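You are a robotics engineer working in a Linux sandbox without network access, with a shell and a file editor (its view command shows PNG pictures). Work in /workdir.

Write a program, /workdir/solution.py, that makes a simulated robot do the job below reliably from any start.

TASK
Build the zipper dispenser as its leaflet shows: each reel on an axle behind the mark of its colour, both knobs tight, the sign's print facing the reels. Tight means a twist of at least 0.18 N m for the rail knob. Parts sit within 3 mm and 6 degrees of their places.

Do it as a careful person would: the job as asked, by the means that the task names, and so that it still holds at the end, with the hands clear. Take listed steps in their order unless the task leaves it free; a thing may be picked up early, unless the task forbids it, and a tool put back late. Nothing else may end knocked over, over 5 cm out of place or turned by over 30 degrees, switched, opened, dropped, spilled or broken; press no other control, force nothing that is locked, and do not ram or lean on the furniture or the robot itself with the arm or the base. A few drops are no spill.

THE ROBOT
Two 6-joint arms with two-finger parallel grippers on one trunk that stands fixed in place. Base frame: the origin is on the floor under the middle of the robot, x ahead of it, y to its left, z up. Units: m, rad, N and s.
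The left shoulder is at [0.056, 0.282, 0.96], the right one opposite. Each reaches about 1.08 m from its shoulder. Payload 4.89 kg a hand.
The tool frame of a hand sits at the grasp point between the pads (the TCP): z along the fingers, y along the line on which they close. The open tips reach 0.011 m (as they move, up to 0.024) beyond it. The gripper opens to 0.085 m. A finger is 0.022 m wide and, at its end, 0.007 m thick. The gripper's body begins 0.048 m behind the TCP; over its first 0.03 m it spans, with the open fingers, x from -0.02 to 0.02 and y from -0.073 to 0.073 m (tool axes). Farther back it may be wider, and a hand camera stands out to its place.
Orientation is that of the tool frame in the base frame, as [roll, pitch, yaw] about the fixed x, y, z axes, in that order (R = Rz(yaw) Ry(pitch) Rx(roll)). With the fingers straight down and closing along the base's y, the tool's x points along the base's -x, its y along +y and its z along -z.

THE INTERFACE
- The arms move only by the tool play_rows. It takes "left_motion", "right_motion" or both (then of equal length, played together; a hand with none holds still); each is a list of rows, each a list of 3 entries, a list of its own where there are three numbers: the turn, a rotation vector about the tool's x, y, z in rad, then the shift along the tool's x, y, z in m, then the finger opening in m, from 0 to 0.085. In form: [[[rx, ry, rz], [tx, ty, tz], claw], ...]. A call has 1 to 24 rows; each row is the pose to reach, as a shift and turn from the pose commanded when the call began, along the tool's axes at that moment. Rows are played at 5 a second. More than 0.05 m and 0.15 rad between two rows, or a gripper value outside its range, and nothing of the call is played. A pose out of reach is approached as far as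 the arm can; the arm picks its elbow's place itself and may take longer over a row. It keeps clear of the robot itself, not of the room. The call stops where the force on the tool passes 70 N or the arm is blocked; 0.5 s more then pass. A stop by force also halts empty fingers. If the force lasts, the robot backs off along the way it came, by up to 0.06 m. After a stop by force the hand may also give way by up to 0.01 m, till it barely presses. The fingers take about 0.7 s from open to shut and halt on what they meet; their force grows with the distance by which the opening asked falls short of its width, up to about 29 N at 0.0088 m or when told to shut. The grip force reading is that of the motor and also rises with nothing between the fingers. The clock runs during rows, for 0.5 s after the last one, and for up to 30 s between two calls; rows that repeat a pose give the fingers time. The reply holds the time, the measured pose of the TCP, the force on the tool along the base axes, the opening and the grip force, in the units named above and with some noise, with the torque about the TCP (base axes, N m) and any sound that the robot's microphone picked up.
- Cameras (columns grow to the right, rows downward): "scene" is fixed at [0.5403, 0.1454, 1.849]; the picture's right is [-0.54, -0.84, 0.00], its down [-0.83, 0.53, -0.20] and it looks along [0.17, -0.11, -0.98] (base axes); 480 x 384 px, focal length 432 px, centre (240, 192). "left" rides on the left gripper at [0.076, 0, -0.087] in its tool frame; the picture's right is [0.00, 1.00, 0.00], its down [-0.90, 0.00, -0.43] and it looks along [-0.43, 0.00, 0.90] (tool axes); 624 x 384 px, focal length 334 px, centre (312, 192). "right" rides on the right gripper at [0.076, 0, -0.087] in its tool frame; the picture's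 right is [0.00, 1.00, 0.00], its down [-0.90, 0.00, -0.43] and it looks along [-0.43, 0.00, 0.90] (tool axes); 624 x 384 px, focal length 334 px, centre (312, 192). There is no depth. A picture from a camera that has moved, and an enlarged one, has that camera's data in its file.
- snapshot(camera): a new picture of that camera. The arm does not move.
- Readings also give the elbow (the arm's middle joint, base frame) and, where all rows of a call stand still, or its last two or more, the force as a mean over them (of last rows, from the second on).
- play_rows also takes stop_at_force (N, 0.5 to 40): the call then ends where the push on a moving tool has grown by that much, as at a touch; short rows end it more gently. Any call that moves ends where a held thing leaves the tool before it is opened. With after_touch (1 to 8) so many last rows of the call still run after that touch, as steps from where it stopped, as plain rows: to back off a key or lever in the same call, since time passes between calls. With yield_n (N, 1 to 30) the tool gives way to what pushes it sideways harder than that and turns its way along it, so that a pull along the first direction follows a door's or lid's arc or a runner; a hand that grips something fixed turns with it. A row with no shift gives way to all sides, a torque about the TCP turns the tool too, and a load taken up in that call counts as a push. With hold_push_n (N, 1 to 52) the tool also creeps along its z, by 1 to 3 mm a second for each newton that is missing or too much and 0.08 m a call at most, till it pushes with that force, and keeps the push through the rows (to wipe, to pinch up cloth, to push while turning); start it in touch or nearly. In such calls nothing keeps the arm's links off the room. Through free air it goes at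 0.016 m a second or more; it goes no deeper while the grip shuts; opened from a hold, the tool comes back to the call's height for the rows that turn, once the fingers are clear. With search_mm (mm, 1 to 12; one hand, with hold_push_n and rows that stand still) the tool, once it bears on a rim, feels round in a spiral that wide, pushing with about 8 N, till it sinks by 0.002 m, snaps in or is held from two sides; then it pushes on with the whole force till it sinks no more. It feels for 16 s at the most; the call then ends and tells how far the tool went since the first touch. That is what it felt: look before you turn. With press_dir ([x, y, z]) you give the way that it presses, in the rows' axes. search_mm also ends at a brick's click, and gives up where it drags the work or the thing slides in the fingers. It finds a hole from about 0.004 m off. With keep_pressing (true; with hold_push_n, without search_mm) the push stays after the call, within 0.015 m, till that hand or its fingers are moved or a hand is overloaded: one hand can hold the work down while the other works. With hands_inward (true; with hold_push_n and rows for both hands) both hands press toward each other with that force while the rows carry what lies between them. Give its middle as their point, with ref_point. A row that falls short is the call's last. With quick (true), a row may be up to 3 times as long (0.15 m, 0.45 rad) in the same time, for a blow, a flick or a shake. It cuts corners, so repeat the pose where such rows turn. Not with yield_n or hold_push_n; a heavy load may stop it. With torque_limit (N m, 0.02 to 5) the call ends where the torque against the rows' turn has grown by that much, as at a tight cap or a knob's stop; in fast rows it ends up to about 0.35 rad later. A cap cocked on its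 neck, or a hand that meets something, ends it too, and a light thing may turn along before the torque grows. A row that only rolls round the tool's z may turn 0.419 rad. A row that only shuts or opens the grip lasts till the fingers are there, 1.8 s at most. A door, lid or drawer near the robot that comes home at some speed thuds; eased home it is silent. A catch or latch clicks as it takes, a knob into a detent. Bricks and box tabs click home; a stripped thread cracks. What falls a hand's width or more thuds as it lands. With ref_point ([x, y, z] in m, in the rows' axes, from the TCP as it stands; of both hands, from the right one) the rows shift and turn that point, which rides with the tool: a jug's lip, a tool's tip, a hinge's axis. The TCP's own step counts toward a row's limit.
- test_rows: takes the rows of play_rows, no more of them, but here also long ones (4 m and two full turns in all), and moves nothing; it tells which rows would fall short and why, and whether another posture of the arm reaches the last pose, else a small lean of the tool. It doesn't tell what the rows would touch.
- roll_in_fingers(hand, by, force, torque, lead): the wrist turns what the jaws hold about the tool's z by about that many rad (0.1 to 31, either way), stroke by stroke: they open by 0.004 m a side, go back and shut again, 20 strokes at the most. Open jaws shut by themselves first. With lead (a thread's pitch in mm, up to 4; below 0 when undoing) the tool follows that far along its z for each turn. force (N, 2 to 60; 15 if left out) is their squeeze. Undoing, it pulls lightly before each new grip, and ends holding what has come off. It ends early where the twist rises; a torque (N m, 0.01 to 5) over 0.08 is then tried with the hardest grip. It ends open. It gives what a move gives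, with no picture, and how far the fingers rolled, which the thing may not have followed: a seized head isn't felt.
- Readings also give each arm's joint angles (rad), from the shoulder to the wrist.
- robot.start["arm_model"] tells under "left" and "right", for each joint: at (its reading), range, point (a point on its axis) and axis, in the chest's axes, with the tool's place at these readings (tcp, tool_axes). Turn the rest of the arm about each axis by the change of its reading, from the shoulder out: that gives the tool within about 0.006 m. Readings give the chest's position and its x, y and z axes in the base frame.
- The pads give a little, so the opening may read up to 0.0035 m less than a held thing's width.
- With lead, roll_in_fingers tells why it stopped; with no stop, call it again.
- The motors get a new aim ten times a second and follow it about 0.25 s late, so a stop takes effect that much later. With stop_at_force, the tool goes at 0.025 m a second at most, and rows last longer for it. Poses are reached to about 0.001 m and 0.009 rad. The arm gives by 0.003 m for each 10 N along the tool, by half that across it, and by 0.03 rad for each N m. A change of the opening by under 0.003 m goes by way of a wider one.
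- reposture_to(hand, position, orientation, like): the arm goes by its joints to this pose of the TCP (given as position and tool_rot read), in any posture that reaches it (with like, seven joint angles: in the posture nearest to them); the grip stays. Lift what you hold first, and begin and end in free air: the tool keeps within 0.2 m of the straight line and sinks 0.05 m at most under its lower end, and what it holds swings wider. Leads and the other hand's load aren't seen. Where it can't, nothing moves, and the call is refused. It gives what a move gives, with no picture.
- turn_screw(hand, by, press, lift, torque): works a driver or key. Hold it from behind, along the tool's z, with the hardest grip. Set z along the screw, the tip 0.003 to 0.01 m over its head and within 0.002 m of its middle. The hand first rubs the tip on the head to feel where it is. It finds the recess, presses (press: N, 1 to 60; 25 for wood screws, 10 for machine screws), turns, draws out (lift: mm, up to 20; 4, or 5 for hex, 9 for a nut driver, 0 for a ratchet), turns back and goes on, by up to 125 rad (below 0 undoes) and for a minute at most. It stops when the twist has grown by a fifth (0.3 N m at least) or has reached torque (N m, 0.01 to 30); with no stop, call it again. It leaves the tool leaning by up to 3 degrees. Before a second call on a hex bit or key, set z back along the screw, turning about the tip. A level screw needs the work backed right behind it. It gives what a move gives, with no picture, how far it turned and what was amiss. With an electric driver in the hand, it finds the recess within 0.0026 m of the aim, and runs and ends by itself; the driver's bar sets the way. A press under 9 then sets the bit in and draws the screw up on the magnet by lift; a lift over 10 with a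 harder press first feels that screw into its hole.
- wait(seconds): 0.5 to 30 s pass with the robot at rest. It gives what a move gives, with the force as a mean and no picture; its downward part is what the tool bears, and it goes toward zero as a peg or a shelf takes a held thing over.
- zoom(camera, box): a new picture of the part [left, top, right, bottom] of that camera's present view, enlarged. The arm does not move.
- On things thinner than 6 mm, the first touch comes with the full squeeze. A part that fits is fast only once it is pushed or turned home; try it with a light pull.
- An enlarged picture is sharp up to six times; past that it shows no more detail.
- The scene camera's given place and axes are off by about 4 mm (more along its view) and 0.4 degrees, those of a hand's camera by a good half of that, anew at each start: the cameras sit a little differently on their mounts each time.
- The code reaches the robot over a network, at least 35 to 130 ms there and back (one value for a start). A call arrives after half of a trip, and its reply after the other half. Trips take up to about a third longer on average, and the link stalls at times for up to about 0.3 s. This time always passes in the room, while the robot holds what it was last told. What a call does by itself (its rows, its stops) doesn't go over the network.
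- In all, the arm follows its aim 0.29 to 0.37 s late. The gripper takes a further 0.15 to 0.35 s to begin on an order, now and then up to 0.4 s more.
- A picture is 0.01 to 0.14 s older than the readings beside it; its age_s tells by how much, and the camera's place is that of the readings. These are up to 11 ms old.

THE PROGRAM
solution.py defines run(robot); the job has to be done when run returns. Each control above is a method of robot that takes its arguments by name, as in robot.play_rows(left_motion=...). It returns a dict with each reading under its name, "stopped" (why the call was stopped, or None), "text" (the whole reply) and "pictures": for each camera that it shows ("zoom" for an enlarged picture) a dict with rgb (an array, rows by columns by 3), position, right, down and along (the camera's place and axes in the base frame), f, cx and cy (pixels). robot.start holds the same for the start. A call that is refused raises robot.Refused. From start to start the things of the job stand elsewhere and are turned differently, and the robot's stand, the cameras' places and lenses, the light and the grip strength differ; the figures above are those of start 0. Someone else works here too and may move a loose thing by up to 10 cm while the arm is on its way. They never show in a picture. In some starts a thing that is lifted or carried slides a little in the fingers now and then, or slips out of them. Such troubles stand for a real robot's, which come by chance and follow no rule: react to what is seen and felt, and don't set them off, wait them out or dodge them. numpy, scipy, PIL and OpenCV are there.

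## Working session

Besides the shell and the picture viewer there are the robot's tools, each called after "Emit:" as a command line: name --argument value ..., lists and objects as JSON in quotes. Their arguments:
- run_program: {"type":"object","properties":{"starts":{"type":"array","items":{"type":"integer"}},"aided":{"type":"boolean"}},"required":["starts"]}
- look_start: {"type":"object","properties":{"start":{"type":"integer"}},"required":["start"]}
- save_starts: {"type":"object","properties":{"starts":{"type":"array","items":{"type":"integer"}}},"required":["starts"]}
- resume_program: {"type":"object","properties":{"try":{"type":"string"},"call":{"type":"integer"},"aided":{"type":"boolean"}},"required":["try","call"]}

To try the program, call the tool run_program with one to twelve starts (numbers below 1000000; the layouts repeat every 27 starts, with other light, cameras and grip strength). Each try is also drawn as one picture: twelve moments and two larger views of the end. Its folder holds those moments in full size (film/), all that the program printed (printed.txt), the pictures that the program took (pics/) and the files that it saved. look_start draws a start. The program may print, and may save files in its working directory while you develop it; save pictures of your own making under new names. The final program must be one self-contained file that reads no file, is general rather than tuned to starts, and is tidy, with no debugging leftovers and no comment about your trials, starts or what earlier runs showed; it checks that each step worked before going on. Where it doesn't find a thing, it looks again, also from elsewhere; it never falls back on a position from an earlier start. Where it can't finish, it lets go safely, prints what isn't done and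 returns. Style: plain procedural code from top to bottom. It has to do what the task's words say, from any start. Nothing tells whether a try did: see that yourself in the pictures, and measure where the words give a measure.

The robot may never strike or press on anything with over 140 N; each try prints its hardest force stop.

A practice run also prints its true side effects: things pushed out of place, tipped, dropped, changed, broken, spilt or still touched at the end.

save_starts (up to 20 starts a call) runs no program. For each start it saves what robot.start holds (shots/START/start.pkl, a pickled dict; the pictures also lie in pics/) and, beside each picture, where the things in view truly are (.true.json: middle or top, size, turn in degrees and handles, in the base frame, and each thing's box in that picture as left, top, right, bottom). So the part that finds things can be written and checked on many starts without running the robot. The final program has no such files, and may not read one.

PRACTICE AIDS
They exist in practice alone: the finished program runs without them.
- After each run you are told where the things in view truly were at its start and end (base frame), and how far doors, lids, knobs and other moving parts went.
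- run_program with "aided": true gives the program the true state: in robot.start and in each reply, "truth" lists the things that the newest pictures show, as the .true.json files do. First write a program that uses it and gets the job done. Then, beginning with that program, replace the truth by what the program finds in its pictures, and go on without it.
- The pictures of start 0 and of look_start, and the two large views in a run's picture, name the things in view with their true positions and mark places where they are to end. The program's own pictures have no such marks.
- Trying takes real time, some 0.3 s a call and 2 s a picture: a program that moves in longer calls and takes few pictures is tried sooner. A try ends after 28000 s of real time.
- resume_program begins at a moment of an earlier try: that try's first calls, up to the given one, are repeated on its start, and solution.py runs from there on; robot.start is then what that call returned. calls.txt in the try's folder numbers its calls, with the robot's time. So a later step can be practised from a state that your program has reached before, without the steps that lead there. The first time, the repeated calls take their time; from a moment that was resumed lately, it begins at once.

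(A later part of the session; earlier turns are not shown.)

```bash
cd /workdir && cat src/p6_task.py
```

```text
# --------------------------------------------------------------- the steps

def region(T, x, y, z):
    """Points over a box (mm) in the frame T."""
    return place(T, skin([box(x, y, z)], 0.015))


def insert(hand, anchor, seat, way, sights, force, short=2 * MM, beyond=3 * MM, rub=True):
    """Lines the held part up with its seat on an anchor and pushes it along its way, till no more than short is left.

    Gives the seat's pose as the hand's own readings have it.
    """
    part, aim = STATE["held"][hand], anchor["pose"] @ seat
    for _ in range(4):
        if not is_near(hand, shift(way) @ aim) and carry(hand, aim, way):
            slide(hand, shift(2 * way) @ aim, 0.004)
            raise Trouble(f"something is in the {part['kind']}'s way")
        aim = take_aim(hand, anchor, seat, sights)
        if is_near(hand, shift(way) @ aim):
            settle(hand, tool_for(hand, shift(way) @ aim))
            slide(hand, shift(way) @ aim, 0.01)
            left = push(hand, aim, way, force, beyond=beyond)
            if left > short and rub:
                wiggle(hand, way)
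                left = push(hand, aim, way, force, beyond=beyond)
            if left < short:
                return aim
            slide(hand, shift(way) @ aim, 0.004)
    raise Trouble(f"the {part['kind']} doesn't go in", part)


def leave_seated(hand, seat):
    """Lets go of a part and makes sure that it sits at its seat on the base; gives that part."""
    part = STATE["held"][hand]
    let_go(hand)
    part.update(seat=seat, pose=STATE["base"]["pose"] @ seat)
    views = [picture(either, middle_of(part), 0.22) for either in HANDS if not is_parked(either)]
    if not is_seated(part, against_base(views)):
        raise Trouble(f"the {part['kind']} doesn't sit in its place", part)
    return part


def join_base(part):
    """Counts a part that is fast on the base as a piece of it; gives that part."""
    model, own = STATE["base"]["model"], MODELS[part["kind"]]
    model["solids"] = model["solids"] + moved(part["seat"], own["solids"])
    if part["kind"] == "upright":
        model["edges"] = np.vstack([model["edges"], offset(own["edges"], part["seat"][:3, 3] / MM)])
    forget(part)
    return part


def fit_upright(mortise):
    base, goals, way = STATE["base"], same_poses("upright", on_base(mortise)), 0.022 * EZ
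    hand, seat = fetch(candidates("upright", goals, way), base, goals, way)
    aim = insert(hand, base, seat, way, [region(goals[0], (-18, 18), (-7, 7), (4, 50))], 5, 8 * MM, 0)
    push(hand, aim, way, 15, beyond=6 * MM)
    return join_base(leave_seated(hand, seat))


def fit_rail(middle):
    base, goals, way = STATE["base"], same_poses("rail", on_base(middle)), (STUD_HEIGHT + 6) * MM * EZ
    hand, seat = fetch(candidates("rail", goals, way), base, goals, way)
    insert(hand, base, seat, way, [region(on_base(stud), (-9, 9), (-13, 13), (15, 46)) for stud in STUDS], 5)
    return join_base(leave_seated(hand, seat))


def start_knob(goals):
    """Sets a knob on a stud and feels that it has dropped over its end; gives that knob and its hand."""
    base, way = STATE["base"], (STUD_HEIGHT - RAIL_HEIGHT + 7) * MM * EZ
    hand, seat = fetch(candidates("knob", goals, way), base, goals, way, most_lean=0.05)
    knob, sights = STATE["held"][hand], [region(goals[0], (-13, 13), (-13, 13), (3, 22))] * 2
    for _ in range(3):
        aim = insert(hand, base, seat, way, sights, 4, 12 * MM, rub=False)
        touching = tool(hand)
        felt = play(hand, [STATE["aim"][hand]] * 3, hold_push_n=8, search_mm=4)
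        STATE["aim"][hand] = tool(hand)
        if felt and "held from two sides" in felt and (knob["pose"] - aim)[2, 3] < 8.5 * MM:
            if (touching - tool(hand))[2, 3] < 2 * MM:
                settle(hand, touching)
            return knob, hand
        slide(hand, shift(way) @ knob["pose"], 0.004)
    raise Trouble("the knob doesn't find its stud", knob)


def fit_knob(stud):
    seat = shift((np.array(stud) + RAIL_HEIGHT * EZ) * MM)
    goals = same_poses("knob", STATE["base"]["pose"] @ seat)
    begun = [(knob, None) for knob in loose_parts("knob")
             if distance(knob["pose"], goals[0]) < 0.008 and inspect(knob) and knob["pose"][2, 2] > 0.9]
    knob, hand = begun[0] if begun else start_knob(goals)
    # The wrist turns about its own axis, so the knob has to lie on that.
    if hand and (np.hypot(*(tool(hand) - knob["pose"])[:2, 3]) > 2 * MM or tool(hand)[2, 2] > -0.998):
        let_go(hand)
        hand = None
    if not hand:
        knob["pose"] = shift(knob["pose"][:3, 3])
        picking = pick_costs(knob, obstacles([knob]), most_lean=0.05)
        plan = best_plan("knob", picking, picking)
        hand = plan["hand"]
        take_hold(knob, plan)
    for _ in range(6):
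        stopped = call("roll_in_fingers", hand=hand, by=25, force=20, torque=KNOB_TORQUE, lead=1.0)["stopped"]
        STATE["aim"][hand] = tool(hand)
        if stopped and "torque asked for" in stopped:
            return join_base(leave_seated(hand, seat))
        if stopped and "nothing" in stopped:
            break
    let_go(hand)
    raise Trouble("the knob doesn't get tight", knob)


def tape_hue(reel):
    rings = ((42.5, 8), (42.5, -8), (33, 13.5), (33, -13.5))
    points = place(reel["pose"], np.vstack([circle(*ring, 1, 48)[:, :3] for ring in rings]))
    return hue(colour_at(reel["views"], points[points[:, 2] >= np.percentile(points[:, 2], 80)], solids_of(reel)))


def reel_for(mark):
    """The loose reel that goes behind a mark, when each free mark gets the reel most like it."""
    marks = [free for free in MARKS if (fit_reel, free) not in STATE["placed"]]
    reels = loose_parts("reel")
    reels += itertools.islice(confirmed_doubts("reel"), max(len(marks) - len(reels), 0))
    if len(reels) < len(marks):
        raise Trouble("a reel is not to be seen")
    unlike = np.array([[np.sum((tape - STATE["hues"][free]) ** 2) for free in marks] for tape in map(tape_hue, reels)])
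    order = min(itertools.permutations(range(len(reels)), len(marks)),
                key=lambda order: unlike[order, range(len(marks))].sum())
    return reels[order[marks.index(mark)]]


def axle_in(reel):
    """How far along its bore a reel's views show an axle; None if they show none."""
    slack, others, T = (7e-4, 7e-4, 0.003, 0.025, 0.025, 0.01), all_solids(), reel["pose"]
    fits = [fit({"kind": "axle", "pose": T @ shift(z * EZ)}, reel["views"], 2 * MM, others, slack, T)
            for z in np.arange(-0.016, 0.017, 0.004)]
    best = max(fits, key=lambda axle: axle["support"])
    return spot(inv(T), middle_of(best))[2] if best["support"] > 0.45 else None


def thread_axle(reel):
    """Pushes an axle through a reel's bore."""
    goals, length = same_poses("axle", reel["pose"]), 0.043
    ways = length * goals[:, :3, 2]
    hand, seat = fetch(candidates("axle", goals, ways), reel, goals, ways)
    axle, goal = STATE["held"][hand], reel["pose"] @ seat
    sights = [region(goal, (-8, 8), (-8, 8), (14, 40))]
    insert(hand, reel, seat, length * goal[:3, 2], sights, 2.5, 13 * MM, -1 * MM, rub=False)
    let_go(hand)
    forget(axle)
    if not inspect(reel):
        raise Trouble("the reel didn't stay where it was")


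def centre_axle(reel, offset):
    """Pinches the axle's ends, so that it stands out alike on both sides of the reel."""
    middle, axis = middle_of(reel), reel["pose"][:3, 2]
    ways = [spot(turn(a * axis), -EZ) for a in np.radians(np.arange(-45, 46, 15))]
    pinches = np.array([frame(z, np.cross(side * axis, z), middle + (4 * MM - tip_reach(AXLE_LENGTH)) * z)
                        for z in ways for side in (1, -1)])
    opening = min(AXLE_LENGTH + ROOM + 2 * abs(offset), WIDEST)
    hand = come_before(pinches, opening, reel, 3 * (1 + pinches[:, 2, 2]))
    over = STATE["aim"][hand]
    stopped = go_straight(hand, over @ shift(APPROACH * EZ), 0.005, stop_at_force=3)
    width = opening if stopped else set_claw(hand, AXLE_LENGTH - 4 * MM)
    set_claw(hand, opening)
    go_straight(hand, over)
    if abs(width - AXLE_LENGTH) > 2.5 * MM:
        raise Trouble("the axle isn't felt in the reel", reel)


def give_axle(reel, mark):
    """Sees to it that a reel has an axle; tells how far that is off the middle."""
    offset = axle_in(reel) if mark in STATE["threaded"] else None
    if offset is None:
        STATE["threaded"].add(mark)
        thread_axle(reel)
        offset = axle_in(reel) or 0
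    return offset


def tipping_paths(reel, field):
    """Paths on which a lying reel is tipped up while it just touches the ground, and how uneven they are."""
    up, middle, shares = reel["pose"][:3, 2] * np.sign(reel["pose"][2, 2]), middle_of(reel), np.linspace(0, 1, 19)
    paths = []
    for heading, slide_by in itertools.product(HEADINGS, (-0.01, 0.02, 0.05)):
        step = np.r_[slide_by * heading, unit(np.cross(up, heading)) * np.arccos(up @ heading)]
        paths.append([nudged(frame(up, heading, middle), share * step, middle) for share in shares])
    paths = np.array(paths)
    rims = [circle(42, z, 1, 48)[:, :3] for z in (-13, 13)]
    points = place(paths, np.vstack(rims + [-AXLE_LENGTH / 2 * EZ]))
    sunk = field[0][cells_of(points)] - points[..., 2]
    lifts = (sunk - np.maximum(sunk[:, :1], 0)).max(-1)
    paths[..., 2, 3] += lifts - lifts[:, :1] + np.interp(shares, (0, 0.1, 0.8, 1), (0, 0.5, 0.5, 30)) * MM
    return paths, np.ptp(points[..., :-1, 2].min(-1) + lifts, axis=1)


def lever_up(reel):
    """Grips the end of a lying reel's axle and tips it till the reel hangs on it; gives the hand."""
    field, width, grasps = obstacles([reel]), 12 * MM, []
    for lean, side in itertools.product(np.radians((25, 38, 51, 64)), (1, -1)):
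        G = turn(-lean * EY) @ frame(-EZ, side * EX, 0.011 * EX + tip_reach(width) * EZ)
        grasps.append(shift(((lean - np.pi / 4) * 0.005, 0, 0.014)) @ G)
    paths, uneven = tipping_paths(reel, field)
    tools = paths[:, None] @ np.array(grasps)[:, None]
    costs = np.array([tool_costs(hand, tools[:, :, ::3], width, 0 * EZ, field, uneven[:, None, None] < 0.025).mean(-1)
                      + 9 * np.abs(np.diff(arm_joints(hand, tools)[0], axis=2)).max((2, 3)) ** 2 for hand in HANDS])
    side, path, grasp = np.unravel_index((costs + 100 * uneven[:, None]).argmin(), costs.shape)
    if np.isinf(costs.min()):
        drag_clear(reel)
        raise Trouble("the reel had to be drawn clear", reel)
    hand, tools = HANDS[side], tools[path, grasp]
    take_hold(reel, {"hand": hand, "from": paths[path, 0], "grip": inv(grasps[grasp]), "width": width})
    if play(hand, STATE["aim"][hand] @ inv(tools[0]) @ tools, stop_at_force=10):
        let_go(hand)
        raise Trouble("the reel didn't come up", reel)
    return hand


def stand_up(reel, mark):
    """Stands a reel that has fallen in the cradle that it came from, or on a free spot."""
    picking = pick_costs(reel, obstacles([reel]))
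    plan = best_plan("reel", picking, picking)
    if np.isfinite(plan["cost"]):
        hand = plan["hand"]
        pick_up(reel, plan)
    else:
        give_axle(reel, mark)
        hand = lever_up(reel)
    reel["home"] = STATE["cradles"].get(mark, reel["home"])
    check_grip(hand)
    put_aside(hand, 1 if np.isfinite(plan["cost"]) else -1)
    if not inspect(reel) or abs(reel["pose"][2, 2]) > 0.1:
        raise Trouble("the reel didn't stay where it was stood", reel)


def fit_reel(mark):
    base, reel, way = STATE["base"], reel_for(mark), 0.028 * EZ
    reel["seat"] = shift(np.array([MORTISES[0][0], mark[1], AXLE_HEIGHT]) * MM) @ turn(np.pi / 2 * EX)
    goal = base["pose"] @ reel["seat"]
    if not inspect(reel):
        raise Trouble("the reel isn't where it was")
    if np.all(np.less(offness(reel, goal), (SEATED["reel"] * MM, 0.08))):
        return reel
    if lies_on_base(reel) or abs(reel["pose"][2, 2]) > 0.1:
        stand_up(reel, mark)
    STATE["cradles"].setdefault(mark, reel["pose"])
    centre_axle(reel, give_axle(reel, mark))
    hand, seat = fetch([reel], base, same_poses("reel", goal), way)
    insert(hand, base, seat, way, [region(goal, (-8, 8), (18, 36), (-25, 25))], 3, rub=False)
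    return leave_seated(hand, seat)


def print_forward(sign):
    """The sign, its pose turned so that the printed side, with its blue band on top, is toward -x."""
    band = np.array([(-3, y, z) for y in range(-72, 73, 12) for z in (110, 125, 144)]) * MM
    middle, views = shift(0.075 * EZ), sign["views"]
    poses = np.array([sign["pose"] @ middle @ turn(np.pi * axis) @ inv(middle) for axis in (0 * EZ, EX, EY, EZ)])
    for more in (0, 1, 1):
        views = close_views(sign, more, views)
        hues = np.array([hue(colour_at([view for view in views if (inv(T) @ view["pose"])[0, 3] < -0.08],
                                       place(T, band))) for T in poses])
        blueness = hues[:, 2] - hues[:, 0] + 0.02 * poses[:, 2, 2]
        if blueness.max() > 0.1:
            break
    sign["pose"] = poses[blueness.argmax()]
    return sign


def fit_sign(slot):
    """The sign enters with one corner, slides to that end of the slot, and is then set level."""
    base, goals, way = STATE["base"], on_base(slot, -SLOT_DEPTH)[None], (SLOT_DEPTH + 6) * MM * EZ
    hand, seat = fetch(map(print_forward, candidates("sign", goals, way)), base, goals, way, most_lean=1.45)
    sign, side = STATE["held"][hand], 1 if hand == "right" else -1
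    tipped = nudged(np.eye(4), np.array([0, 0, 0, -0.09 * side, 0, 0]), np.array([0, 0.08 * side, 0.008]))
    entry = shift((0, -0.005 * side, 0.006)) @ tipped
    corner = region(goals[0], (-3, 3), (68 * side, 84 * side), (SLOT_DEPTH + 2, SLOT_DEPTH + 25))
    for _ in range(3):
        aim = insert(hand, base, seat @ entry, SLOT_DEPTH * MM * EZ, [corner] * 2, 2.5, 3 * MM, 0)
        slide(hand, shift(0.01 * side * base["pose"][:3, 1]) @ aim, 1 * MM, stop_at_force=1.5)
        go_straight(hand, tool_for(hand, sign["pose"] @ inv(tipped)), 2 * MM, stop_at_force=5)
        aim = aim @ inv(entry)
        if angle(sign["pose"], aim) < 0.03 and push(hand, aim, way, 5, beyond=3 * MM) < 6 * MM:
            return leave_seated(hand, seat)
        slide(hand, shift(way) @ sign["pose"], 0.004)
    raise Trouble("the sign doesn't go in", sign)


# ----------------------------------------------------------------- the job

STEPS = {(step, at): f"{name} {number}" if len(places) > 1 else name
         for step, name, places in ((fit_upright, "upright", MORTISES), (fit_rail, "rail", [RAIL_MIDDLE]),
                                    (fit_knob, "knob", STUDS), (fit_reel, "reel", MARKS),
                                    (fit_sign, "sign", [SIGN_SLOT]))
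         for number, at in enumerate(places, 1)}
MOST_TRIES = 5


def begin(robot):
    pictures = robot.start["pictures"]
    STATE.update(robot=robot, readings=dict(robot.start), held={}, parts=[], placed={}, refuted=[], cradles={},
                 threaded=set(), chance=np.random.default_rng(0), claw={hand: WIDEST for hand in HANDS},
                 mount={camera: np.eye(4) for camera in pictures},
                 white={hand: np.full(3, 200.0) for hand in HANDS})
    STATE["tried grasps"] = []
    STATE["aim"] = {hand: tool(hand) for hand in HANDS}
    STATE["lens"] = {camera: make_view(shot, camera, (), WIDEST if camera in HANDS else None)
                     for camera, shot in pictures.items()}


def take_step(step, at):
    """After a mishap with a part, a step is tried again at once if that part is found where it was left."""
    for _ in range(2):
        try:
            return step(at)
        except Trouble as trouble:
            clear_hands()
            if not (trouble.part and inspect(trouble.part)):
                raise
            print(f"Trying again: {trouble}")
    return step(at)


def build():
    """Takes the steps that are left, in the leaflet's order, and looks the result over."""
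    if "hues" not in STATE:
        find_base()
    clear_hands()
    survey()
    for step, at in STEPS:
        if (step, at) not in STATE["placed"]:
            STATE["placed"][step, at] = take_step(step, at)
            STATE["tried grasps"].clear()
    clear_hands()
    views = sweep("right", [-0.09]) + sweep("left", [0.09])
    follow_base(views)
    check_placed(views)


def run(robot):
    begin(robot)
    tries = collections.Counter()
    while len(STATE["placed"]) < len(STEPS) and max(tries.values(), default=0) < MOST_TRIES:
        try:
            build()
        except (Trouble, robot.Refused) as trouble:
            print(f"Looking the bench over again: {trouble}")
        tries[len(STATE["placed"])] += 1
    try:
        clear_hands()
    except (Trouble, robot.Refused) as trouble:
        print(f"The hands aren't clear: {trouble}")
    left = [name for step, name in STEPS.items() if step not in STATE["placed"]]
    print("Not done: " + ", ".join(left) if left else "The dispenser is built.")
```

```bash
cd /workdir && cat src/p5_grasp.py
```

```text
# ---------------------------------------------------------- planning grasps

APPROACH = 0.06
ROOM = 0.013
MOST_LEAN = 1.15
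ALL_ROUND = range(0, 360, 15)
HEADINGS = [spot(turn(a * EZ), EX) for a in np.radians(ALL_ROUND)]
# Ways to grip: closing axis, width, points between the pads, how far the tips
# pass these (all in mm), and the turns of the fingers about the closing axis.
GRIPS = {
    "upright": [(EY, 24, [(0, 0, z) for z in (56, 46, 34, 16)], (3, 8, 14), range(0, 360, 10)),
                (EX, 50, [(0, 0, z) for z in (56, 46, 34, 16)], (0, 4, 8, 14), range(0, 360, 10))],
    "rail": [(EX, 16, [(0, y, 10) for y in (0, 8, -8, 16, -16, 28, -28)], (0, 3, 6), range(-40, 41, 5))],
    "knob": [(EX, 25, [(0, 0, 10)], (0, 3, 6), ALL_ROUND)],
    "axle": [(EX, 12, [(0, 0, 29)], (6,), (90, 80, 70, 60)), (EX, 12, [(0, 0, 29)], (3,), (90,)),
             (EX, 12, [(0, 0, 32)], (11,), (45,))],
    "reel": [(EZ, 26, [(0, 0, 0)], (-23, -27), (0,))],
    "sign": [(EX, 5, [(0, y, 135) for y in range(-60, 61, 20)], (10, 18), range(-90, 91, 10))],
}
CROWDING = [np.inf, 1.5, 0.7, 0.3, 0.1, 0.03, 0]


@functools.lru_cache(None)
def grasps_for(kind):
    """Tool poses in a part's frame, the widths they grip, and how poor their hold is."""
    solids, middle, found = MODELS[kind]["solids"], middle_of({"kind": kind, "pose": np.eye(4)}), []
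    for closing, width, points, depths, turns in GRIPS[kind]:
        reach = tip_reach(width * MM)
        pads = np.array([[(x, s * (width / 2 - 2), z) for x in np.linspace(-10, 10, 9) for z in np.arange(-37, 0, 2)]
                         for s in (1, -1)]) * MM + reach * EZ
        palm = skin(hand_solids(width * MM), 0.007)
        palm = palm[(palm[:, 2] < reach - 0.04) & (palm[:, 2] > -0.13)]
        for point, depth, degrees, side in itertools.product(points, depths, turns, (1, -1)):
            z = spot(turn(np.radians(degrees) * closing), -EX if closing[2] else -EZ)
            G = frame(z, np.cross(side * closing, z), np.array(point) * MM + (depth * MM - reach) * z)
            touching = place(G, pads)[gap_to(solids, place(G, pads)) < 0]
            if len(touching) > 3 and gap_to(solids, place(G, palm)).min() > 4 * MM:
                lever = np.linalg.norm((touching.mean(0) - middle) * (10, 30 if kind == "rail" else 10, 2))
                behind_fingers = max(-spot(inv(G), middle)[0], 0)
                found.append((G, width * MM, len(touching), lever + 10 * behind_fingers))
    poses, widths, touch, costs = map(np.array, zip(*found))
    return poses, widths, 0.4 * np.log(touch.max() / touch) + costs


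def same_poses(kind, T):
    spins = [turn(a * EZ) for a in np.radians(ALL_ROUND)] if MODELS[kind]["round"] else [np.eye(4)]
    return np.array([T @ same @ spin for same in MODELS[kind]["same"] for spin in spins])


@functools.lru_cache(None)
def skews_for(kind):
    """Small turns of the hand off square, for tight spots, and their costs for each grasp."""
    angles = np.radians(list(itertools.product((0, 7, -7, 14, -14), (0,), (0, 8, -8, 16, -16))))
    skews = np.array([nudged(np.eye(4), np.r_[0, 0, 0, a], 0.015 * EZ) for a in angles])
    costs = []
    for G, width, _ in zip(*grasps_for(kind)):
        fingers = hand_points(round((width + ROOM) / MM))
        gaps = gap_to(MODELS[kind]["solids"], place(G @ skews, fingers[fingers[:, 2] > -0.05]))
        costs.append(np.where(gaps.min(1) > 2.5 * MM, np.linalg.norm(angles * (7, 0, 5), axis=1), np.inf))
    return skews, np.transpose(costs)


def tool_costs(hand, tools, widths, ways, field, wanted=True, most_lean=MOST_LEAN):
    """The cost of gripping or letting go at tool poses; infinite where there is no room.

    ways holds the straight ways by which the part comes or goes.
    """
    q, reached = arm_joints(hand, tools)
    q[..., 2] = np.minimum(q[..., 2], arm_joints(hand, shift(0.035 * EZ) @ tools)[0][..., 2] + 0.04)
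    lean = np.arccos(np.clip(-tools[..., 2, 2], -1, 1))
    reached &= (lean < most_lean) & wanted & (q[..., 2] > 0.3) & (np.abs(q[..., 5]) < JOINT_RANGE[5, 1] - 0.15)
    gaps, back = np.where(reached, GAPS[-1], -1.0), -APPROACH * tools[..., :3, 2]
    for by, extra in ((0 * back, ROOM), (0 * back, 0), (ways, 0), (back, ROOM), (back / 2, ROOM), (ways / 2, 0)):
        for width in np.unique(widths):
            live = (gaps >= 0) & (widths == width)
            poses = tools[live]
            poses[:, :3, 3] += np.broadcast_to(by, back.shape)[live]
            gaps[live] = np.minimum(gaps[live], clearance(
                hand, poses, min(width + extra, WIDEST), field, [PARKED[other(hand)]]))
    crowding = np.take(CROWDING, np.searchsorted(GAPS, gaps, "right"))
    tried = sum((distance(tools, T) < 0.02) & (angle(tools, T) < 0.35) for T in STATE["tried grasps"])
    return 0.7 * lean ** 2 + 0.03 * np.abs(q[..., 5]) + strain(q) + crowding + tried


def end_costs(kind, poses, ways, field, wanted=True, most_lean=MOST_LEAN, askew=False):
    """For each hand and grasp: the least cost over these poses of a part, and the pose that has it."""
    grasps, widths, _ = grasps_for(kind)
    skews, extra = skews_for(kind) if askew else (np.eye(4)[None], 0.0)
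    tools = poses[:, None, None] @ grasps @ skews[:, None]
    results = []
    for hand in HANDS:
        costs = extra + tool_costs(hand, tools, widths, np.reshape(ways, (-1, 1, 1, 3)), field,
                                   wanted & np.isfinite(extra), most_lean)
        costs, each = costs.reshape(-1, len(grasps)), np.arange(len(grasps))
        results.append((costs.min(0), tools.reshape(-1, len(grasps), 4, 4)[costs.argmin(0), each] @ inv(grasps)))
    return tuple(map(np.array, zip(*results)))


def way_out(part):
    """The straight way by which a part is lifted from where it lies."""
    up = part["pose"][:3, 2] if part["kind"] == "sign" and part["pose"][2, 2] > 0.95 else EZ
    return up * {"reel": 0.035, "sign": 0.03}.get(part["kind"], 0.025)


def pick_costs(part, field, **options):
    return end_costs(part["kind"], same_poses(part["kind"], part["pose"]), way_out(part), field, **options)


def best_plan(kind, picking, placing):
    """The hand and grasp that serve best at both ends of a move."""
    grasps, widths, own = grasps_for(kind)
    costs = picking[0] + placing[0] + own
    at = np.unravel_index(costs.argmin(), costs.shape)
    return {"cost": costs[at], "hand": HANDS[at[0]], "grip": inv(grasps[at[1]]), "width": widths[at[1]],
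            "from": picking[1][at], "to": placing[1][at]}


def free_spots(field):
    """Level places on the bench, the tray or the front of the base, the roomy and near ones first."""
    chart = STATE["map"]
    ground, points = np.maximum(chart["heights"], field[0]), cell_points(cv2.blur(chart["heights"], (9, 9)))
    aside = place(inv(on_base((-47, 0, 0))), points)[..., :2]
    rough = (cv2.dilate(ground, disc(0.006)) - cv2.erode(ground, disc(0.006)) > 4 * MM)
    rough |= (ground > chart["tray"] + 3 * MM) & np.any(np.abs(aside) > (0.034, 0.145), -1)
    room = ndimage.distance_transform_edt(~rough & ndimage.binary_closing(chart["known"], disc(0.006))) * CELL
    worth = np.where(room > 0.022, np.minimum(room, 0.06) - 0.09 * np.linalg.norm(aside, axis=-1), -np.inf)
    spots = []
    while len(spots) < 9 and np.isfinite(worth.max()):
        spots.append(points[np.unravel_index(worth.argmax(), worth.shape)])
        worth[np.linalg.norm(points - spots[-1], axis=-1) < 0.13] = -np.inf
    return spots


def resting_poses(kind, field):
    """Poses in which a part can be left on a free spot, each with a cost."""
    standing, flat, on_side = np.eye(4), turn(np.pi / 2 * EX), turn(np.pi / 2 * EY)
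    rests = {"upright": (standing, flat, on_side), "knob": (standing, flat), "axle": (flat,), "reel": (flat,),
             "rail": (), "sign": ()}[kind]
    outside, found = skin(MODELS[kind]["solids"], 0.004), []
    for at, (rank, rest) in itertools.product(free_spots(field), enumerate(rests)):
        points = place(rest, outside)
        rest = shift(-np.r_[points[:, :2].mean(0), points[:, 2].min()]) @ rest
        for yaw in np.radians(range(0, 360 if rank else 180, 30)):
            T = shift(at) @ turn(yaw * EZ) @ rest
            if field[2][cells_of(place(T, outside))].max() < at[2] + 8 * MM:
                found.append((T, 0.3 * rank))
    return found


def likely_grasps(kind, rest, ends, count):
    """Of the grasps that keep off the ground at a resting pose, the count best for each end and turn of the fingers."""
    grasps, widths, own = grasps_for(kind)
    tips = [np.c_[np.full(len(widths), x), side * (widths / 2 + ROOM), tip_reach(widths)]
            for x in (0.011, -0.011) for side in (1, -1)]
    lowest = place(rest @ grasps, np.stack(tips, 1))[..., 2].min(1)
    clear = lowest > skin(moved(rest, MODELS[kind]["solids"]), 1.0)[:, 2].min() + 2 * MM
    alike, likely = grasps[:, :3, :3].reshape(-1, 9) @ grasps[:, :3, :3].reshape(-1, 9).T > 2.9999, False
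    for end in ends:
        costs = np.where(clear, end + own, np.inf)
        likely |= np.isfinite(costs) & ((alike & (costs < costs[:, None])).sum(1) < count)
    return likely


def plan_by_way_of_rest(kind, picking, placing, field, breadth):
    """The first move of the cheapest chain that takes a part to its goal by way of up to three free spots."""
    rests, likely, onward = [], {}, placing[0]
    for T, cost in resting_poses(kind, field):
        if cost not in likely:
            likely[cost] = likely_grasps(kind, T, (picking[0].min(0), placing[0].min(0), 0), breadth)
        rests.append((*pick_costs({"kind": kind, "pose": T}, field, wanted=likely[cost]), cost + 1.5))
    for _ in range(3):
        ends = [(costs + (costs + onward + grasps_for(kind)[2]).min() + cost, poses) for costs, poses, cost in rests]
        onward = np.min([onward] + [costs for costs, _ in ends], 0)
    plans = [dict(best_plan(kind, picking, end), rest=True) for end in ends]
    return min(plans, key=lambda plan: plan["cost"], default={"cost": np.inf})


def plan_move(part, goals, ways, most_lean):
    """How a part is best gripped, and whether it goes to a goal at once or is first set down.

    The search widens while its best plan is poor.
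    """
    kind, field, plans = part["kind"], obstacles([part]), []
    placing = end_costs(kind, goals, ways, field, most_lean=most_lean)
    if np.isinf(placing[0].min()):
        raise Trouble(f"there is no room at the {kind}'s place")
    for poor, askew, breadth in ((0, False, 2), (4.5, True, 2), (9, True, 16)):
        if all(plan["cost"] > poor for plan in plans):
            picking = pick_costs(part, field, most_lean=max(most_lean, MOST_LEAN), askew=askew and not MODELS[kind]["round"])
            plans.append(best_plan(kind, picking, placing))
            if plans[-1]["cost"] > 3.5 and np.isfinite(picking[0]).any():
                plans.append(plan_by_way_of_rest(kind, picking, placing, field, breadth))
    return min(plans, key=lambda plan: plan["cost"])


# ---------------------------------------------------------- handling parts

def let_go(hand):
    """Opens the fingers and backs the hand off along them."""
    part = STATE["held"].pop(hand, None)
    set_claw(hand, (part["width"] if part else float(reading(hand, "grip_width"))) + ROOM)
    backs = [tool(hand) @ shift(-back * APPROACH * EZ) for back in (1, 0.7, 0.4, 0.1)]
    go_straight(hand, next((T for T in backs if arm_joints(hand, T)[1]), backs[-1]), 0.012)


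def excess_width(hand):
    return float(reading(hand, "grip_width")) - STATE["held"][hand]["width"]


def play_in_fingers(hand):
    """How far a held part may have shifted and turned; more where it sits askew between the pads."""
    askew = np.clip(excess_width(hand) / 0.004 - 0.25, 0, 1)
    return np.array([0.004, 0.0005, 0.004, 0.01, 0.1, 0.01]) + askew * np.array([0, 0.002, 0, 0.08, 0, 0.08])


def check_hold(hand):
    if not -4.2 * MM < excess_width(hand) < 9 * MM:
        raise Trouble(f"the {STATE['held'][hand]['kind']} isn't in the fingers")


def own_view(hand):
    """A view of the held part by the hand that holds it."""
    part = STATE["held"][hand]
    point = spot(tool(hand), 0.035 * EZ) if part["kind"] in ("rail", "sign") else middle_of(part)
    return picture(hand, point, {"knob": 0.14, "axle": 0.14, "rail": 0.3, "sign": 0.3}.get(part["kind"], 0.2))


def find_in_fingers(hand, views, others, at, good):
    """The held part as these views show it, its hand being at that pose, and whether it has slipped.

    A slip has to explain the views clearly better than the grip as it was.
    """
    part, slack = STATE["held"][hand], play_in_fingers(hand)
    part = dict(part, pose=at @ part["grip"])
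    still = fit(part, views, 2.5 * MM, others, slack * (0.25, 0.8, 0.25, 0.5, 0.15, 0.5), at)
    best = still if still["support"] >= good else refit(part, views, others, slack, at, good)
    # A knob looks much the same however it is turned.
    if best["support"] < min(good, 0.7) and part["kind"] != "knob":
        grip = part["grip"] if excess_width(hand) > 2 * MM else part["square grip"]
        poses = [at @ nudged(grip, np.r_[0, 0, 0, a * EY], 0.01 * EZ) for a in np.radians(np.arange(-96, 97, 4))]
        shifts = np.array([(x, 0, z) for x in range(-26, 27, 2) for z in range(-26, 31, 2)]) * MM @ at[:3, :3].T
        pads = place(at, np.array([(x, 0, z) for x in (-10, 0, 10) for z in range(-12, 25, 4)]) * MM)
        for T in scan(best, views, others, poses, shifts)[:12]:
            tried = fit(dict(part, pose=T), views, 3 * MM, others, slack, at)
            if tried["support"] > best["support"] + 0.08 and gap_to(solids_of(tried), pads).min() < 5 * MM:
                best = tried
    slipped = best["support"] > max(still["support"] + 0.08, 0.42)
    return best if slipped else still, slipped


def check_grip(hand):
    """Makes sure that the part is still held; where it may have slipped far, the other camera looks too."""
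    check_hold(hand)
    part, views = STATE["held"][hand], [dict(own_view(hand), slack=0.2 * MM)]
    seen, slipped = find_in_fingers(hand, views, all_solids([part]), tool(hand), 0.6)
    slipped &= np.linalg.norm(middle_of(seen) - middle_of(part)) > 3 * MM or angle(seen["pose"], part["pose"]) > 0.05
    if slipped or (seen["shown"] > 30 and seen["support"] < 0.42):
        points = skin(solids_of(part), 0.02)
        for _ in range(2):
            view = look(other(hand), points, 0.1 + 1.5 * np.ptp(points, axis=0).max(), (), views, 0.9, [tool(hand)])
            views += [dict(view, slack=1.2 * MM)] if view else []
        seen, slipped = find_in_fingers(hand, views, all_solids([part]), tool(hand), 0.7)
        park(other(hand))
    if seen["shown"] > 30 and seen["support"] < 0.38:
        raise Trouble(f"it doesn't show how the {part['kind']} sits in the fingers", part)
    if slipped:
        part["pose"], part["grip"] = seen["pose"], inv(tool(hand)) @ seen["pose"]


def take_hold(part, plan):
    """Closes a hand on a part, after a last look at where that lies."""
    hand, grasp = plan["hand"], plan["from"] @ inv(plan["grip"])
    STATE["tried grasps"].append(grasp)
    park(other(hand))
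    set_claw(hand, plan["width"] + ROOM)
    if not travel(hand, grasp @ shift(-APPROACH * EZ)):
        raise Trouble(f"there is no way to the {part['kind']}", part)
    view = picture(hand, spot(grasp, 0.015 * EZ), 0.4 if part["kind"] in ("rail", "sign") else 0.16)
    seen = refit(part, [dict(view, slack=0.1 * MM)], all_solids([part]), (0.001,) * 3 + (0.01,) * 3)
    if seen["shown"] > 30 and seen["support"] < 0.35:
        raise Trouble(f"the {part['kind']} has been moved", part)
    change = seen["pose"] @ inv(part["pose"]) if seen["shown"] > 30 else np.eye(4)
    lying = min(same_poses(part["kind"], part["pose"]), key=lambda T: angle(T, plan["from"]))
    grasp, lying = change @ grasp, change @ lying
    settle(hand, grasp @ shift(-APPROACH * EZ))
    go_straight(hand, grasp, 0.005, stop_at_force=5)
    if distance(tool(hand), grasp) > 4 * MM:
        go_straight(hand, grasp @ shift(-APPROACH * EZ))
        raise Trouble(f"the fingers met something at the {part['kind']}", part)
    excess = set_claw(hand, 0) - plan["width"]
    # Fingers that come askew either turn the part square or hold it as it lies.
    part.update(pose=lying if excess > 2 * MM else change @ plan["from"], home=lying, grasp=grasp, width=plan["width"])
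    part["grip"], part["square grip"] = inv(tool(hand)) @ part["pose"], plan["grip"]
    STATE["held"][hand] = part
    if not -4.2 * MM < excess < 9 * MM:
        let_go(hand)
        raise Trouble(f"the fingers missed the {part['kind']}", part)


def pick_up(part, plan):
    hand, way = plan["hand"], way_out(part)
    take_hold(part, plan)
    if go_straight(hand, shift(way) @ STATE["aim"][hand], 0.005, stop_at_force=20):
        slide(hand, part["home"], 0.004, stop_at_force=4)
        let_go(hand)
        raise Trouble(f"the {part['kind']} didn't come up", part)
    check_grip(hand)


def tool_for(hand, T):
    """The pose of the hand that puts its part at T."""
    return T @ inv(STATE["held"][hand]["grip"])


def slide(hand, T, stride, **options):
    """Shifts the held part to the place of T without turning the hand."""
    lever = (STATE["held"][hand]["pose"] - tool(hand))[:3, 3]
    return go_straight(hand, pose(STATE["aim"][hand][:3, :3], T[:3, 3] - lever), stride, **options)


def is_near(hand, T):
    """Whether a small move of the hand puts its part at T."""
    return distance(tool(hand), tool_for(hand, T)) < 8 * MM and angle(tool(hand), tool_for(hand, T)) < 0.11


def carry(hand, goal, way):
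    """Brings the held part to where its straight way to the goal begins; tells what stopped it there, if anything."""
    part = STATE["held"][hand]
    for _ in range(4):
        extras = np.array([0.015, 0.008, 0.002])
        halts = np.array([shift(way + extra * unit(way)) @ goal for extra in extras])
        gaps = np.minimum(gauge(hand, obstacles([part]))(tool_for(hand, halts)), 2 * MM)
        order = np.lexsort((np.where(gaps < 0, extras, -extras), -gaps))
        halt = next((T for T in halts[order] if travel(hand, tool_for(hand, T))), None)
        if halt is None:
            raise Trouble(f"there is no way for the {part['kind']}", part)
        check_grip(hand)
        if is_near(hand, halt):
            settle(hand, tool_for(hand, halt))
            return slide(hand, shift(way) @ goal, 0.004, stop_at_force=4)
    raise Trouble(f"the {part['kind']} keeps slipping in the fingers", part)


def take_aim(hand, anchor, seat, sights):
    """Where the hand's own readings have the held part's seat on an anchor, as both cameras see these two.

    sights are sets of points that the other hand is to look at.
    """
    part = STATE["held"][hand]
    others, views, end = all_solids([part, anchor]), [own_view(hand)], tool_for(hand, anchor["pose"] @ seat)
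    for points in sights:
        view = look(other(hand), points, 0.17, (), views, 0.9, [tool(hand), end, end @ shift(-APPROACH * EZ)])
        views += [view] if view else []
    views = against(anchor, views, others + solids_of(part))
    if max(view["support"] for view in views) < 0.45:
        raise Trouble(f"the {anchor['kind']} isn't where it was")
    at = views[0]["correction"] @ tool(hand)
    seen, slipped = find_in_fingers(hand, views, others + solids_of(anchor), at, 0.8)
    if seen["support"] > 0.42 and (slipped or len(views) > 1):
        part["grip"] = inv(at) @ seen["pose"]
    return inv(views[0]["correction"]) @ anchor["pose"] @ seat


def push(hand, goal, way, force, stride=1.5 * MM, beyond=3 * MM):
    """Moves the held part toward its goal till it meets a force; gives the distance left."""
    slide(hand, shift(-beyond * unit(way)) @ goal, stride, stop_at_force=force)
    check_hold(hand)
    return (STATE["held"][hand]["pose"] - goal)[:3, 3] @ unit(way)


def wiggle(hand, way):
    """Rubs the held part round under a light push, so that it drops into the hole on whose rim it stands."""
    t = np.linspace(0, 1, 22)
    radius = np.interp(t, (0, 0.3, 0.85, 1), (0, 2, 3.5, 0))
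    steps = np.c_[radius * np.cos(16 * t), radius * np.sin(16 * t), np.full(len(t), -2.5)] * MM
    play(hand, [shift(step) @ STATE["aim"][hand] for step in place(frame(way, EX), steps)], stop_at_force=12)


def set_down(hand, goal, way=0.008 * EZ):
    """Lowers the held part till it rests, and lets go."""
    if not carry(hand, goal, way) and push(hand, goal, way, 2.5, 1 * MM, 0.02) > 0.012:
        wiggle(hand, way)
        push(hand, goal, way, 2.5, 1 * MM, 0.02)
    let_go(hand)


def put_aside(hand, worth_of_home=1):
    """Leaves the held part on a free spot or where it came from."""
    part = STATE["held"][hand]
    kind, home, field = part["kind"], part["home"], obstacles([part])
    homes = [home] + [frame(EZ, home[:3, 0], home[:3, 3])] * (kind == "sign" and home[2, 2] > 0.95)
    choices = resting_poses(kind, field) + [(T, 1 if kind == "upright" else -worth_of_home) for T in homes]
    choices = [(same, cost) for T, cost in choices for same in same_poses(kind, T)]
    goals, costs = map(np.array, zip(*choices, (part["grasp"] @ part["grip"], 20)))
    way = way_out(dict(part, pose=home))
    costs = costs + tool_costs(hand, tool_for(hand, goals), part["width"], way, field, most_lean=1.6)
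    if np.isinf(costs.min()):
        raise Trouble(f"there is no place for the {kind}")
    set_down(hand, goals[costs.argmin()], way)


def clear_hands():
    """Sets down what a hand still holds, and parks both arms."""
    for hand in list(STATE["held"]):
        try:
            check_hold(hand)
            put_aside(hand)
        except Trouble:
            if reading(hand, "grip_width") > 1.5 * MM:
                drop = spot(tool(hand), 0.025 * EZ)[2] - STATE["map"]["bench"]
                go_straight(hand, shift(-drop * EZ) @ STATE["aim"][hand], 0.004, stop_at_force=3)
            let_go(hand)
    for hand in sorted(HANDS, key=lambda hand: -tool(hand)[2, 3]):
        park(hand)


def come_before(poses, opening, part, costs):
    """Brings the nearer hand in front of the cheapest of these poses that has room beside a part; gives that hand."""
    hand = nearer_hand(middle_of(part))
    park(other(hand))
    set_claw(hand, opening)
    free = clearance(hand, poses, opening, obstacles([part]), [PARKED[other(hand)]]) >= 2 * MM
    if not go_to_best(hand, poses[free] @ shift(-APPROACH * EZ), costs[free]):
        raise Trouble(f"there is no way to the {part['kind']}")
    return hand


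def drag_clear(part):
    """Presses on a part that leaves the fingers no room, and draws it toward the open."""
    field, points = obstacles([part]), skin(solids_of(part), 0.005)

    def worth(step):
        swept = points + np.outer((0.3, 0.6, 1), step)[:, None] + 4 * MM * EZ
        gripping = pick_costs(dict(part, pose=shift(step) @ part["pose"]), field)[0].min()
        return 200 * np.mean(swept[..., 2] < field[0][cells_of(swept)]) + min(gripping, 20)

    step = min((0.03 * heading for heading in HEADINGS), key=worth)
    top = points[points[:, 2] > points[:, 2].max() - 2 * MM].mean(0)
    ways = [unit(lean * step / 0.03 + EZ) for lean in (0, 0.2, 0.4)]
    presses = np.array([frame(-way, x, top + tip_reach(0) * way) for way in ways for x in HEADINGS])
    hand = come_before(presses, 0, part, 1 + presses[:, 2, 2])
    over = STATE["aim"][hand]
    if go_straight(hand, over @ shift((APPROACH + 4 * MM) * EZ), 0.004, stop_at_force=3):
        go_straight(hand, shift(step) @ STATE["aim"][hand], 0.003, hold_push_n=5)
        STATE["aim"][hand] = tool(hand)
        part["pose"] = shift(step) @ part["pose"]
    go_straight(hand, STATE["aim"][hand] @ shift(-APPROACH * EZ))


def candidates(kind, goals, ways):
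    """The loose parts of a kind, each seen from close by: any on the base, then the easiest, then the doubtful."""
    def effort(part):
        field = obstacles([part])
        plan = best_plan(kind, pick_costs(part, field), end_costs(kind, goals, ways, field))
        return not lies_on_base(part), plan["cost"]

    loose = loose_parts(kind)
    loose += confirmed_doubts(kind, lambda part: lies_on_base(part) and part["support"] > 0.35)
    for part in sorted(loose, key=effort) if len(loose) > 1 else loose:
        if not inspect(part):
            raise Trouble(f"the {kind} isn't where it was")
        yield part
    yield from confirmed_doubts(kind)


def fetch(parts, anchor, goals, ways, most_lean=MOST_LEAN):
    """Picks up one of these parts so that it can go to one of the goals; gives the hand and its seat on the anchor."""
    hemmed_in = []
    for part in parts:
        for _ in range(5):
            plan = plan_move(part, goals, ways, most_lean)
            if np.isinf(plan["cost"]):
                hemmed_in += [part] * (part["kind"] not in ("reel", "sign"))
                break
            pick_up(part, plan)
            if not plan.get("rest"):
                return plan["hand"], inv(anchor["pose"]) @ plan["to"]
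            set_down(plan["hand"], plan["to"])
            if not inspect(part):
                raise Trouble(f"the {part['kind']} didn't stay where it was laid")
    if hemmed_in:
        drag_clear(hemmed_in[0])
        raise Trouble(f"the {hemmed_in[0]['kind']} had to be drawn clear", hemmed_in[0])
    raise Trouble("no such part is to be seen where it can be gripped")
```

```bash
cd /workdir && cat dev/tail_common.py && cat dev/vt.py && cat lg.sh
```

```text
# ======================= development only
import pickle, time, os, sys
np.set_printoptions(precision=1,suppress=True,linewidth=200)
DEV={'calls':0,'t0':time.time(),'n':0}
_call=call
def call(name,**kw):
    DEV['calls']+=1
    r=_call(name,**kw)
    if r.get('stopped'): log(f"    {name} stopped:",r['stopped'][:110])
    if 'truth' in r: DEV['truth']=r['truth']
    for line in r.get('text','').split('\n'):
        if line.startswith(('sound','heard')) or 'microphone' in line: log('    SOUND',line[:150])
    return r
def log(*a): print(f"[{DEV['calls']} t={STATE['readings'].get('t',0):.0f} real={time.time()-DEV['t0']:.0f}]",*a,flush=True,file=DEV.get('logfile',sys.stdout))
class Pk(pickle.Pickler):
    def persistent_id(self,o):
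        if isinstance(o,dict) and 'tones' in o:
            if 'file' not in o:
                DEV['n']+=1;o['file']=f"{DEV['dir']}/v{DEV['calls']}_{DEV['n']}.pkl"
                pickle.dump({k:v for k,v in o.items() if k!='tones'},open(os.path.basename(o['file']),'wb'))
            return o['file']
        if o is STATE.get('robot'): return 'robot'
        if callable(o) and getattr(o,'__name__','').startswith('fit_'): return 'fn:'+o.__name__
class Uk(pickle.Unpickler):
    memo_={}
    def persistent_load(self,f):
        if f=='robot': return None
        if f.startswith('fn:'): return globals()[f[3:]]
        if f not in self.memo_:
            v=pickle.load(open(f,'rb'));v['tones']=tones_of(v['rgb']);v.setdefault('slack',0.0006);self.memo_[f]=v
        return self.memo_[f]
def checkpoint(tag):
    with open(f"ck_{DEV['calls']}_{tag}.pkl",'wb') as f: Pk(f).dump(STATE)
    log('checkpoint',tag)
def restore(path,robot=None):
    STATE.clear();STATE.update(Uk(open(path,'rb')).load());STATE['robot']=robot
    DEV['calls']=int(os.path.basename(path).split('_')[1])
    if 'placed' not in STATE:
        STATE['placed']={};STATE['threaded']=False;STATE['hues']=dict(zip(MARKS,STATE['hues']))
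        for p in STATE['parts']:
            if p.get('placed'):
                p['seat']=inv(STATE['base']['pose'])@p['pose']
                k=min([k for k in STEPS if k[0].__name__=='fit_'+p['kind']],key=lambda k:abs(k[1][1]*MM-p['seat'][1,3]));STATE['placed'][k]=p
    STATE.setdefault('tried grasps',[]);STATE.setdefault('cradles',{})
    if not isinstance(STATE['threaded'],set): STATE['threaded']=set(MARKS[:1]) if STATE['threaded'] else set()
    for p in STATE['held'].values(): p.setdefault('square grip',p['grip'])
    if robot is not None: STATE['readings'].update(robot.start)
def show(part): 
    T=part['pose'];return f"{part['kind']} {middle_of(part)*1000} tilt {np.degrees(np.arccos(np.clip(T[2,2],-1,1))):.1f} yaw {np.degrees(np.arctan2(T[1,0],T[0,0])):.1f} sup {part.get('support',0):.2f}"
def overlay(name,views,parts,others=()):
    ims=[]
    for view in views:
        im=view['rgb'].copy()
        for part in parts:
            if len(parts)==1 and len(views)>1 and 'correction' not in view: parts=[part]=[fit(part,[dict(view,slack=1e-5)],1.5*MM,others,(0.0006,)*3+(1e-4,)*3)]
            pts,miss,_,pix,found=match_edges(part,view,1.2*MM,list(others)+[s for p in parts if p is not part for s in solids_of(p)])
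            ok=(found>0.3)&(np.abs(miss)<np.hypot(0.7*pix,0.35*MM))
            for p,o in zip(project(view,pts),ok): cv2.circle(im,tuple(int(round(x*16)) for x in p),22,(0,255,0) if o else (255,0,0),-1,cv2.LINE_AA,4)
        ims.append(im)
    cv2.imwrite(f"o{DEV['calls']:04d}_{name}.jpg",np.hstack(ims)[...,::-1])
import sys,pickle,time,glob,os
os.environ['OMP_NUM_THREADS']='1'
for f in sorted(glob.glob('/workdir/src/p*.py')): exec(compile(open(f).read(),f,'exec'))
from PIL import Image
np.set_printoptions(precision=2,suppress=True,linewidth=200)
def save(ims,cols=1,name='/tmp/a.png'):
    w=max(i.shape[1] for i in ims);h=max(i.shape[0] for i in ims)
    M=np.zeros((h*((len(ims)+cols-1)//cols),w*cols,3),np.uint8)
    for k,i in enumerate(ims):
        if i.ndim==2: i=np.dstack([i]*3)
        M[(k//cols)*h:(k//cols)*h+i.shape[0],(k%cols)*w:(k%cols)*w+i.shape[1]]=i
    Image.fromarray(M).save(name)
def hcol(H):
    im=cv2.applyColorMap(np.clip((np.nan_to_num(H,nan=0.72)-0.72)*1750,0,255).astype(np.uint8),cv2.COLORMAP_TURBO)[::-1,::-1,::-1].copy()
    return im
def ccol(C): return np.clip(C*220,0,255).astype(np.uint8)[::-1,::-1].copy()
def reset():
    STATE.clear();STATE.update(mount={c:np.eye(4) for c in HANDS+('scene',)},white={c:np.full(3,200.) for c in HANDS+('scene',)})
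def draw(view,parts,others=(),k=1):
    im=cv2.resize(view['rgb'],None,fx=k,fy=k,interpolation=cv2.INTER_CUBIC)
    for part in parts:
        pts,miss,_,pix,found=match_edges(part,view,1.2*MM,others)
        ok=(found>0.3)&(np.abs(miss)<np.hypot(0.7*pix,0.35*MM))
        for p,o in zip((project(view,pts)+0.5)*k-0.5,ok): cv2.circle(im,tuple(int(round(x*16)) for x in p),16,(0,255,0) if o else (255,0,0),-1,cv2.LINE_AA,4)
    return im
exec(open('/workdir/dev/tail_common.py').read())
import json
def load_view(run,n,hand,width):
    zs=[int(l.split()[0]) for l in open(f'/workdir/runs/{run}/calls.txt') if l.split()[-1]=='zoom']
    fs=sorted(glob.glob(f'/workdir/runs/{run}/pics/*_zoom.json'),key=lambda f:int(os.path.basename(f).split('_')[0]));assert len(fs)==len(zs),(len(fs),len(zs))
    f=fs[np.searchsorted(zs,n)]
    d=json.load(open(f));d['rgb']=np.array(Image.open(f[:-4]+'png').convert('RGB'))
    v=make_view(d,hand);T=v['given']@inv(CAMERA)
    v['blockers']=moved(T,finger_solids(width));v['opening']=width
    return v,T
def set_tool(hand,T,width):
    STATE['readings'].update({hand+'_position':T[:3,3],hand+'_tool_rot':Rotation.from_matrix(T[:3,:3]).as_euler('xyz'),hand+'_grip_width':width})
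#!/bin/bash
# lg.sh run from to
grep -v "^\S* t=\S* real=\S*      " runs/$1/log.txt | grep -v checkpoint | sed 's/ t=[0-9]* real=[0-9]*//' | sed 's/play_rows stopped: stopped in row/stop/; s/: the force on the tool changed by as much.*/ F/' | awk -v a=${2:-0} -v b=${3:-99999} '{n=substr($1,2)+0; if (n>=a && n<=b) print}' | cut -c1-${4:-190}
```

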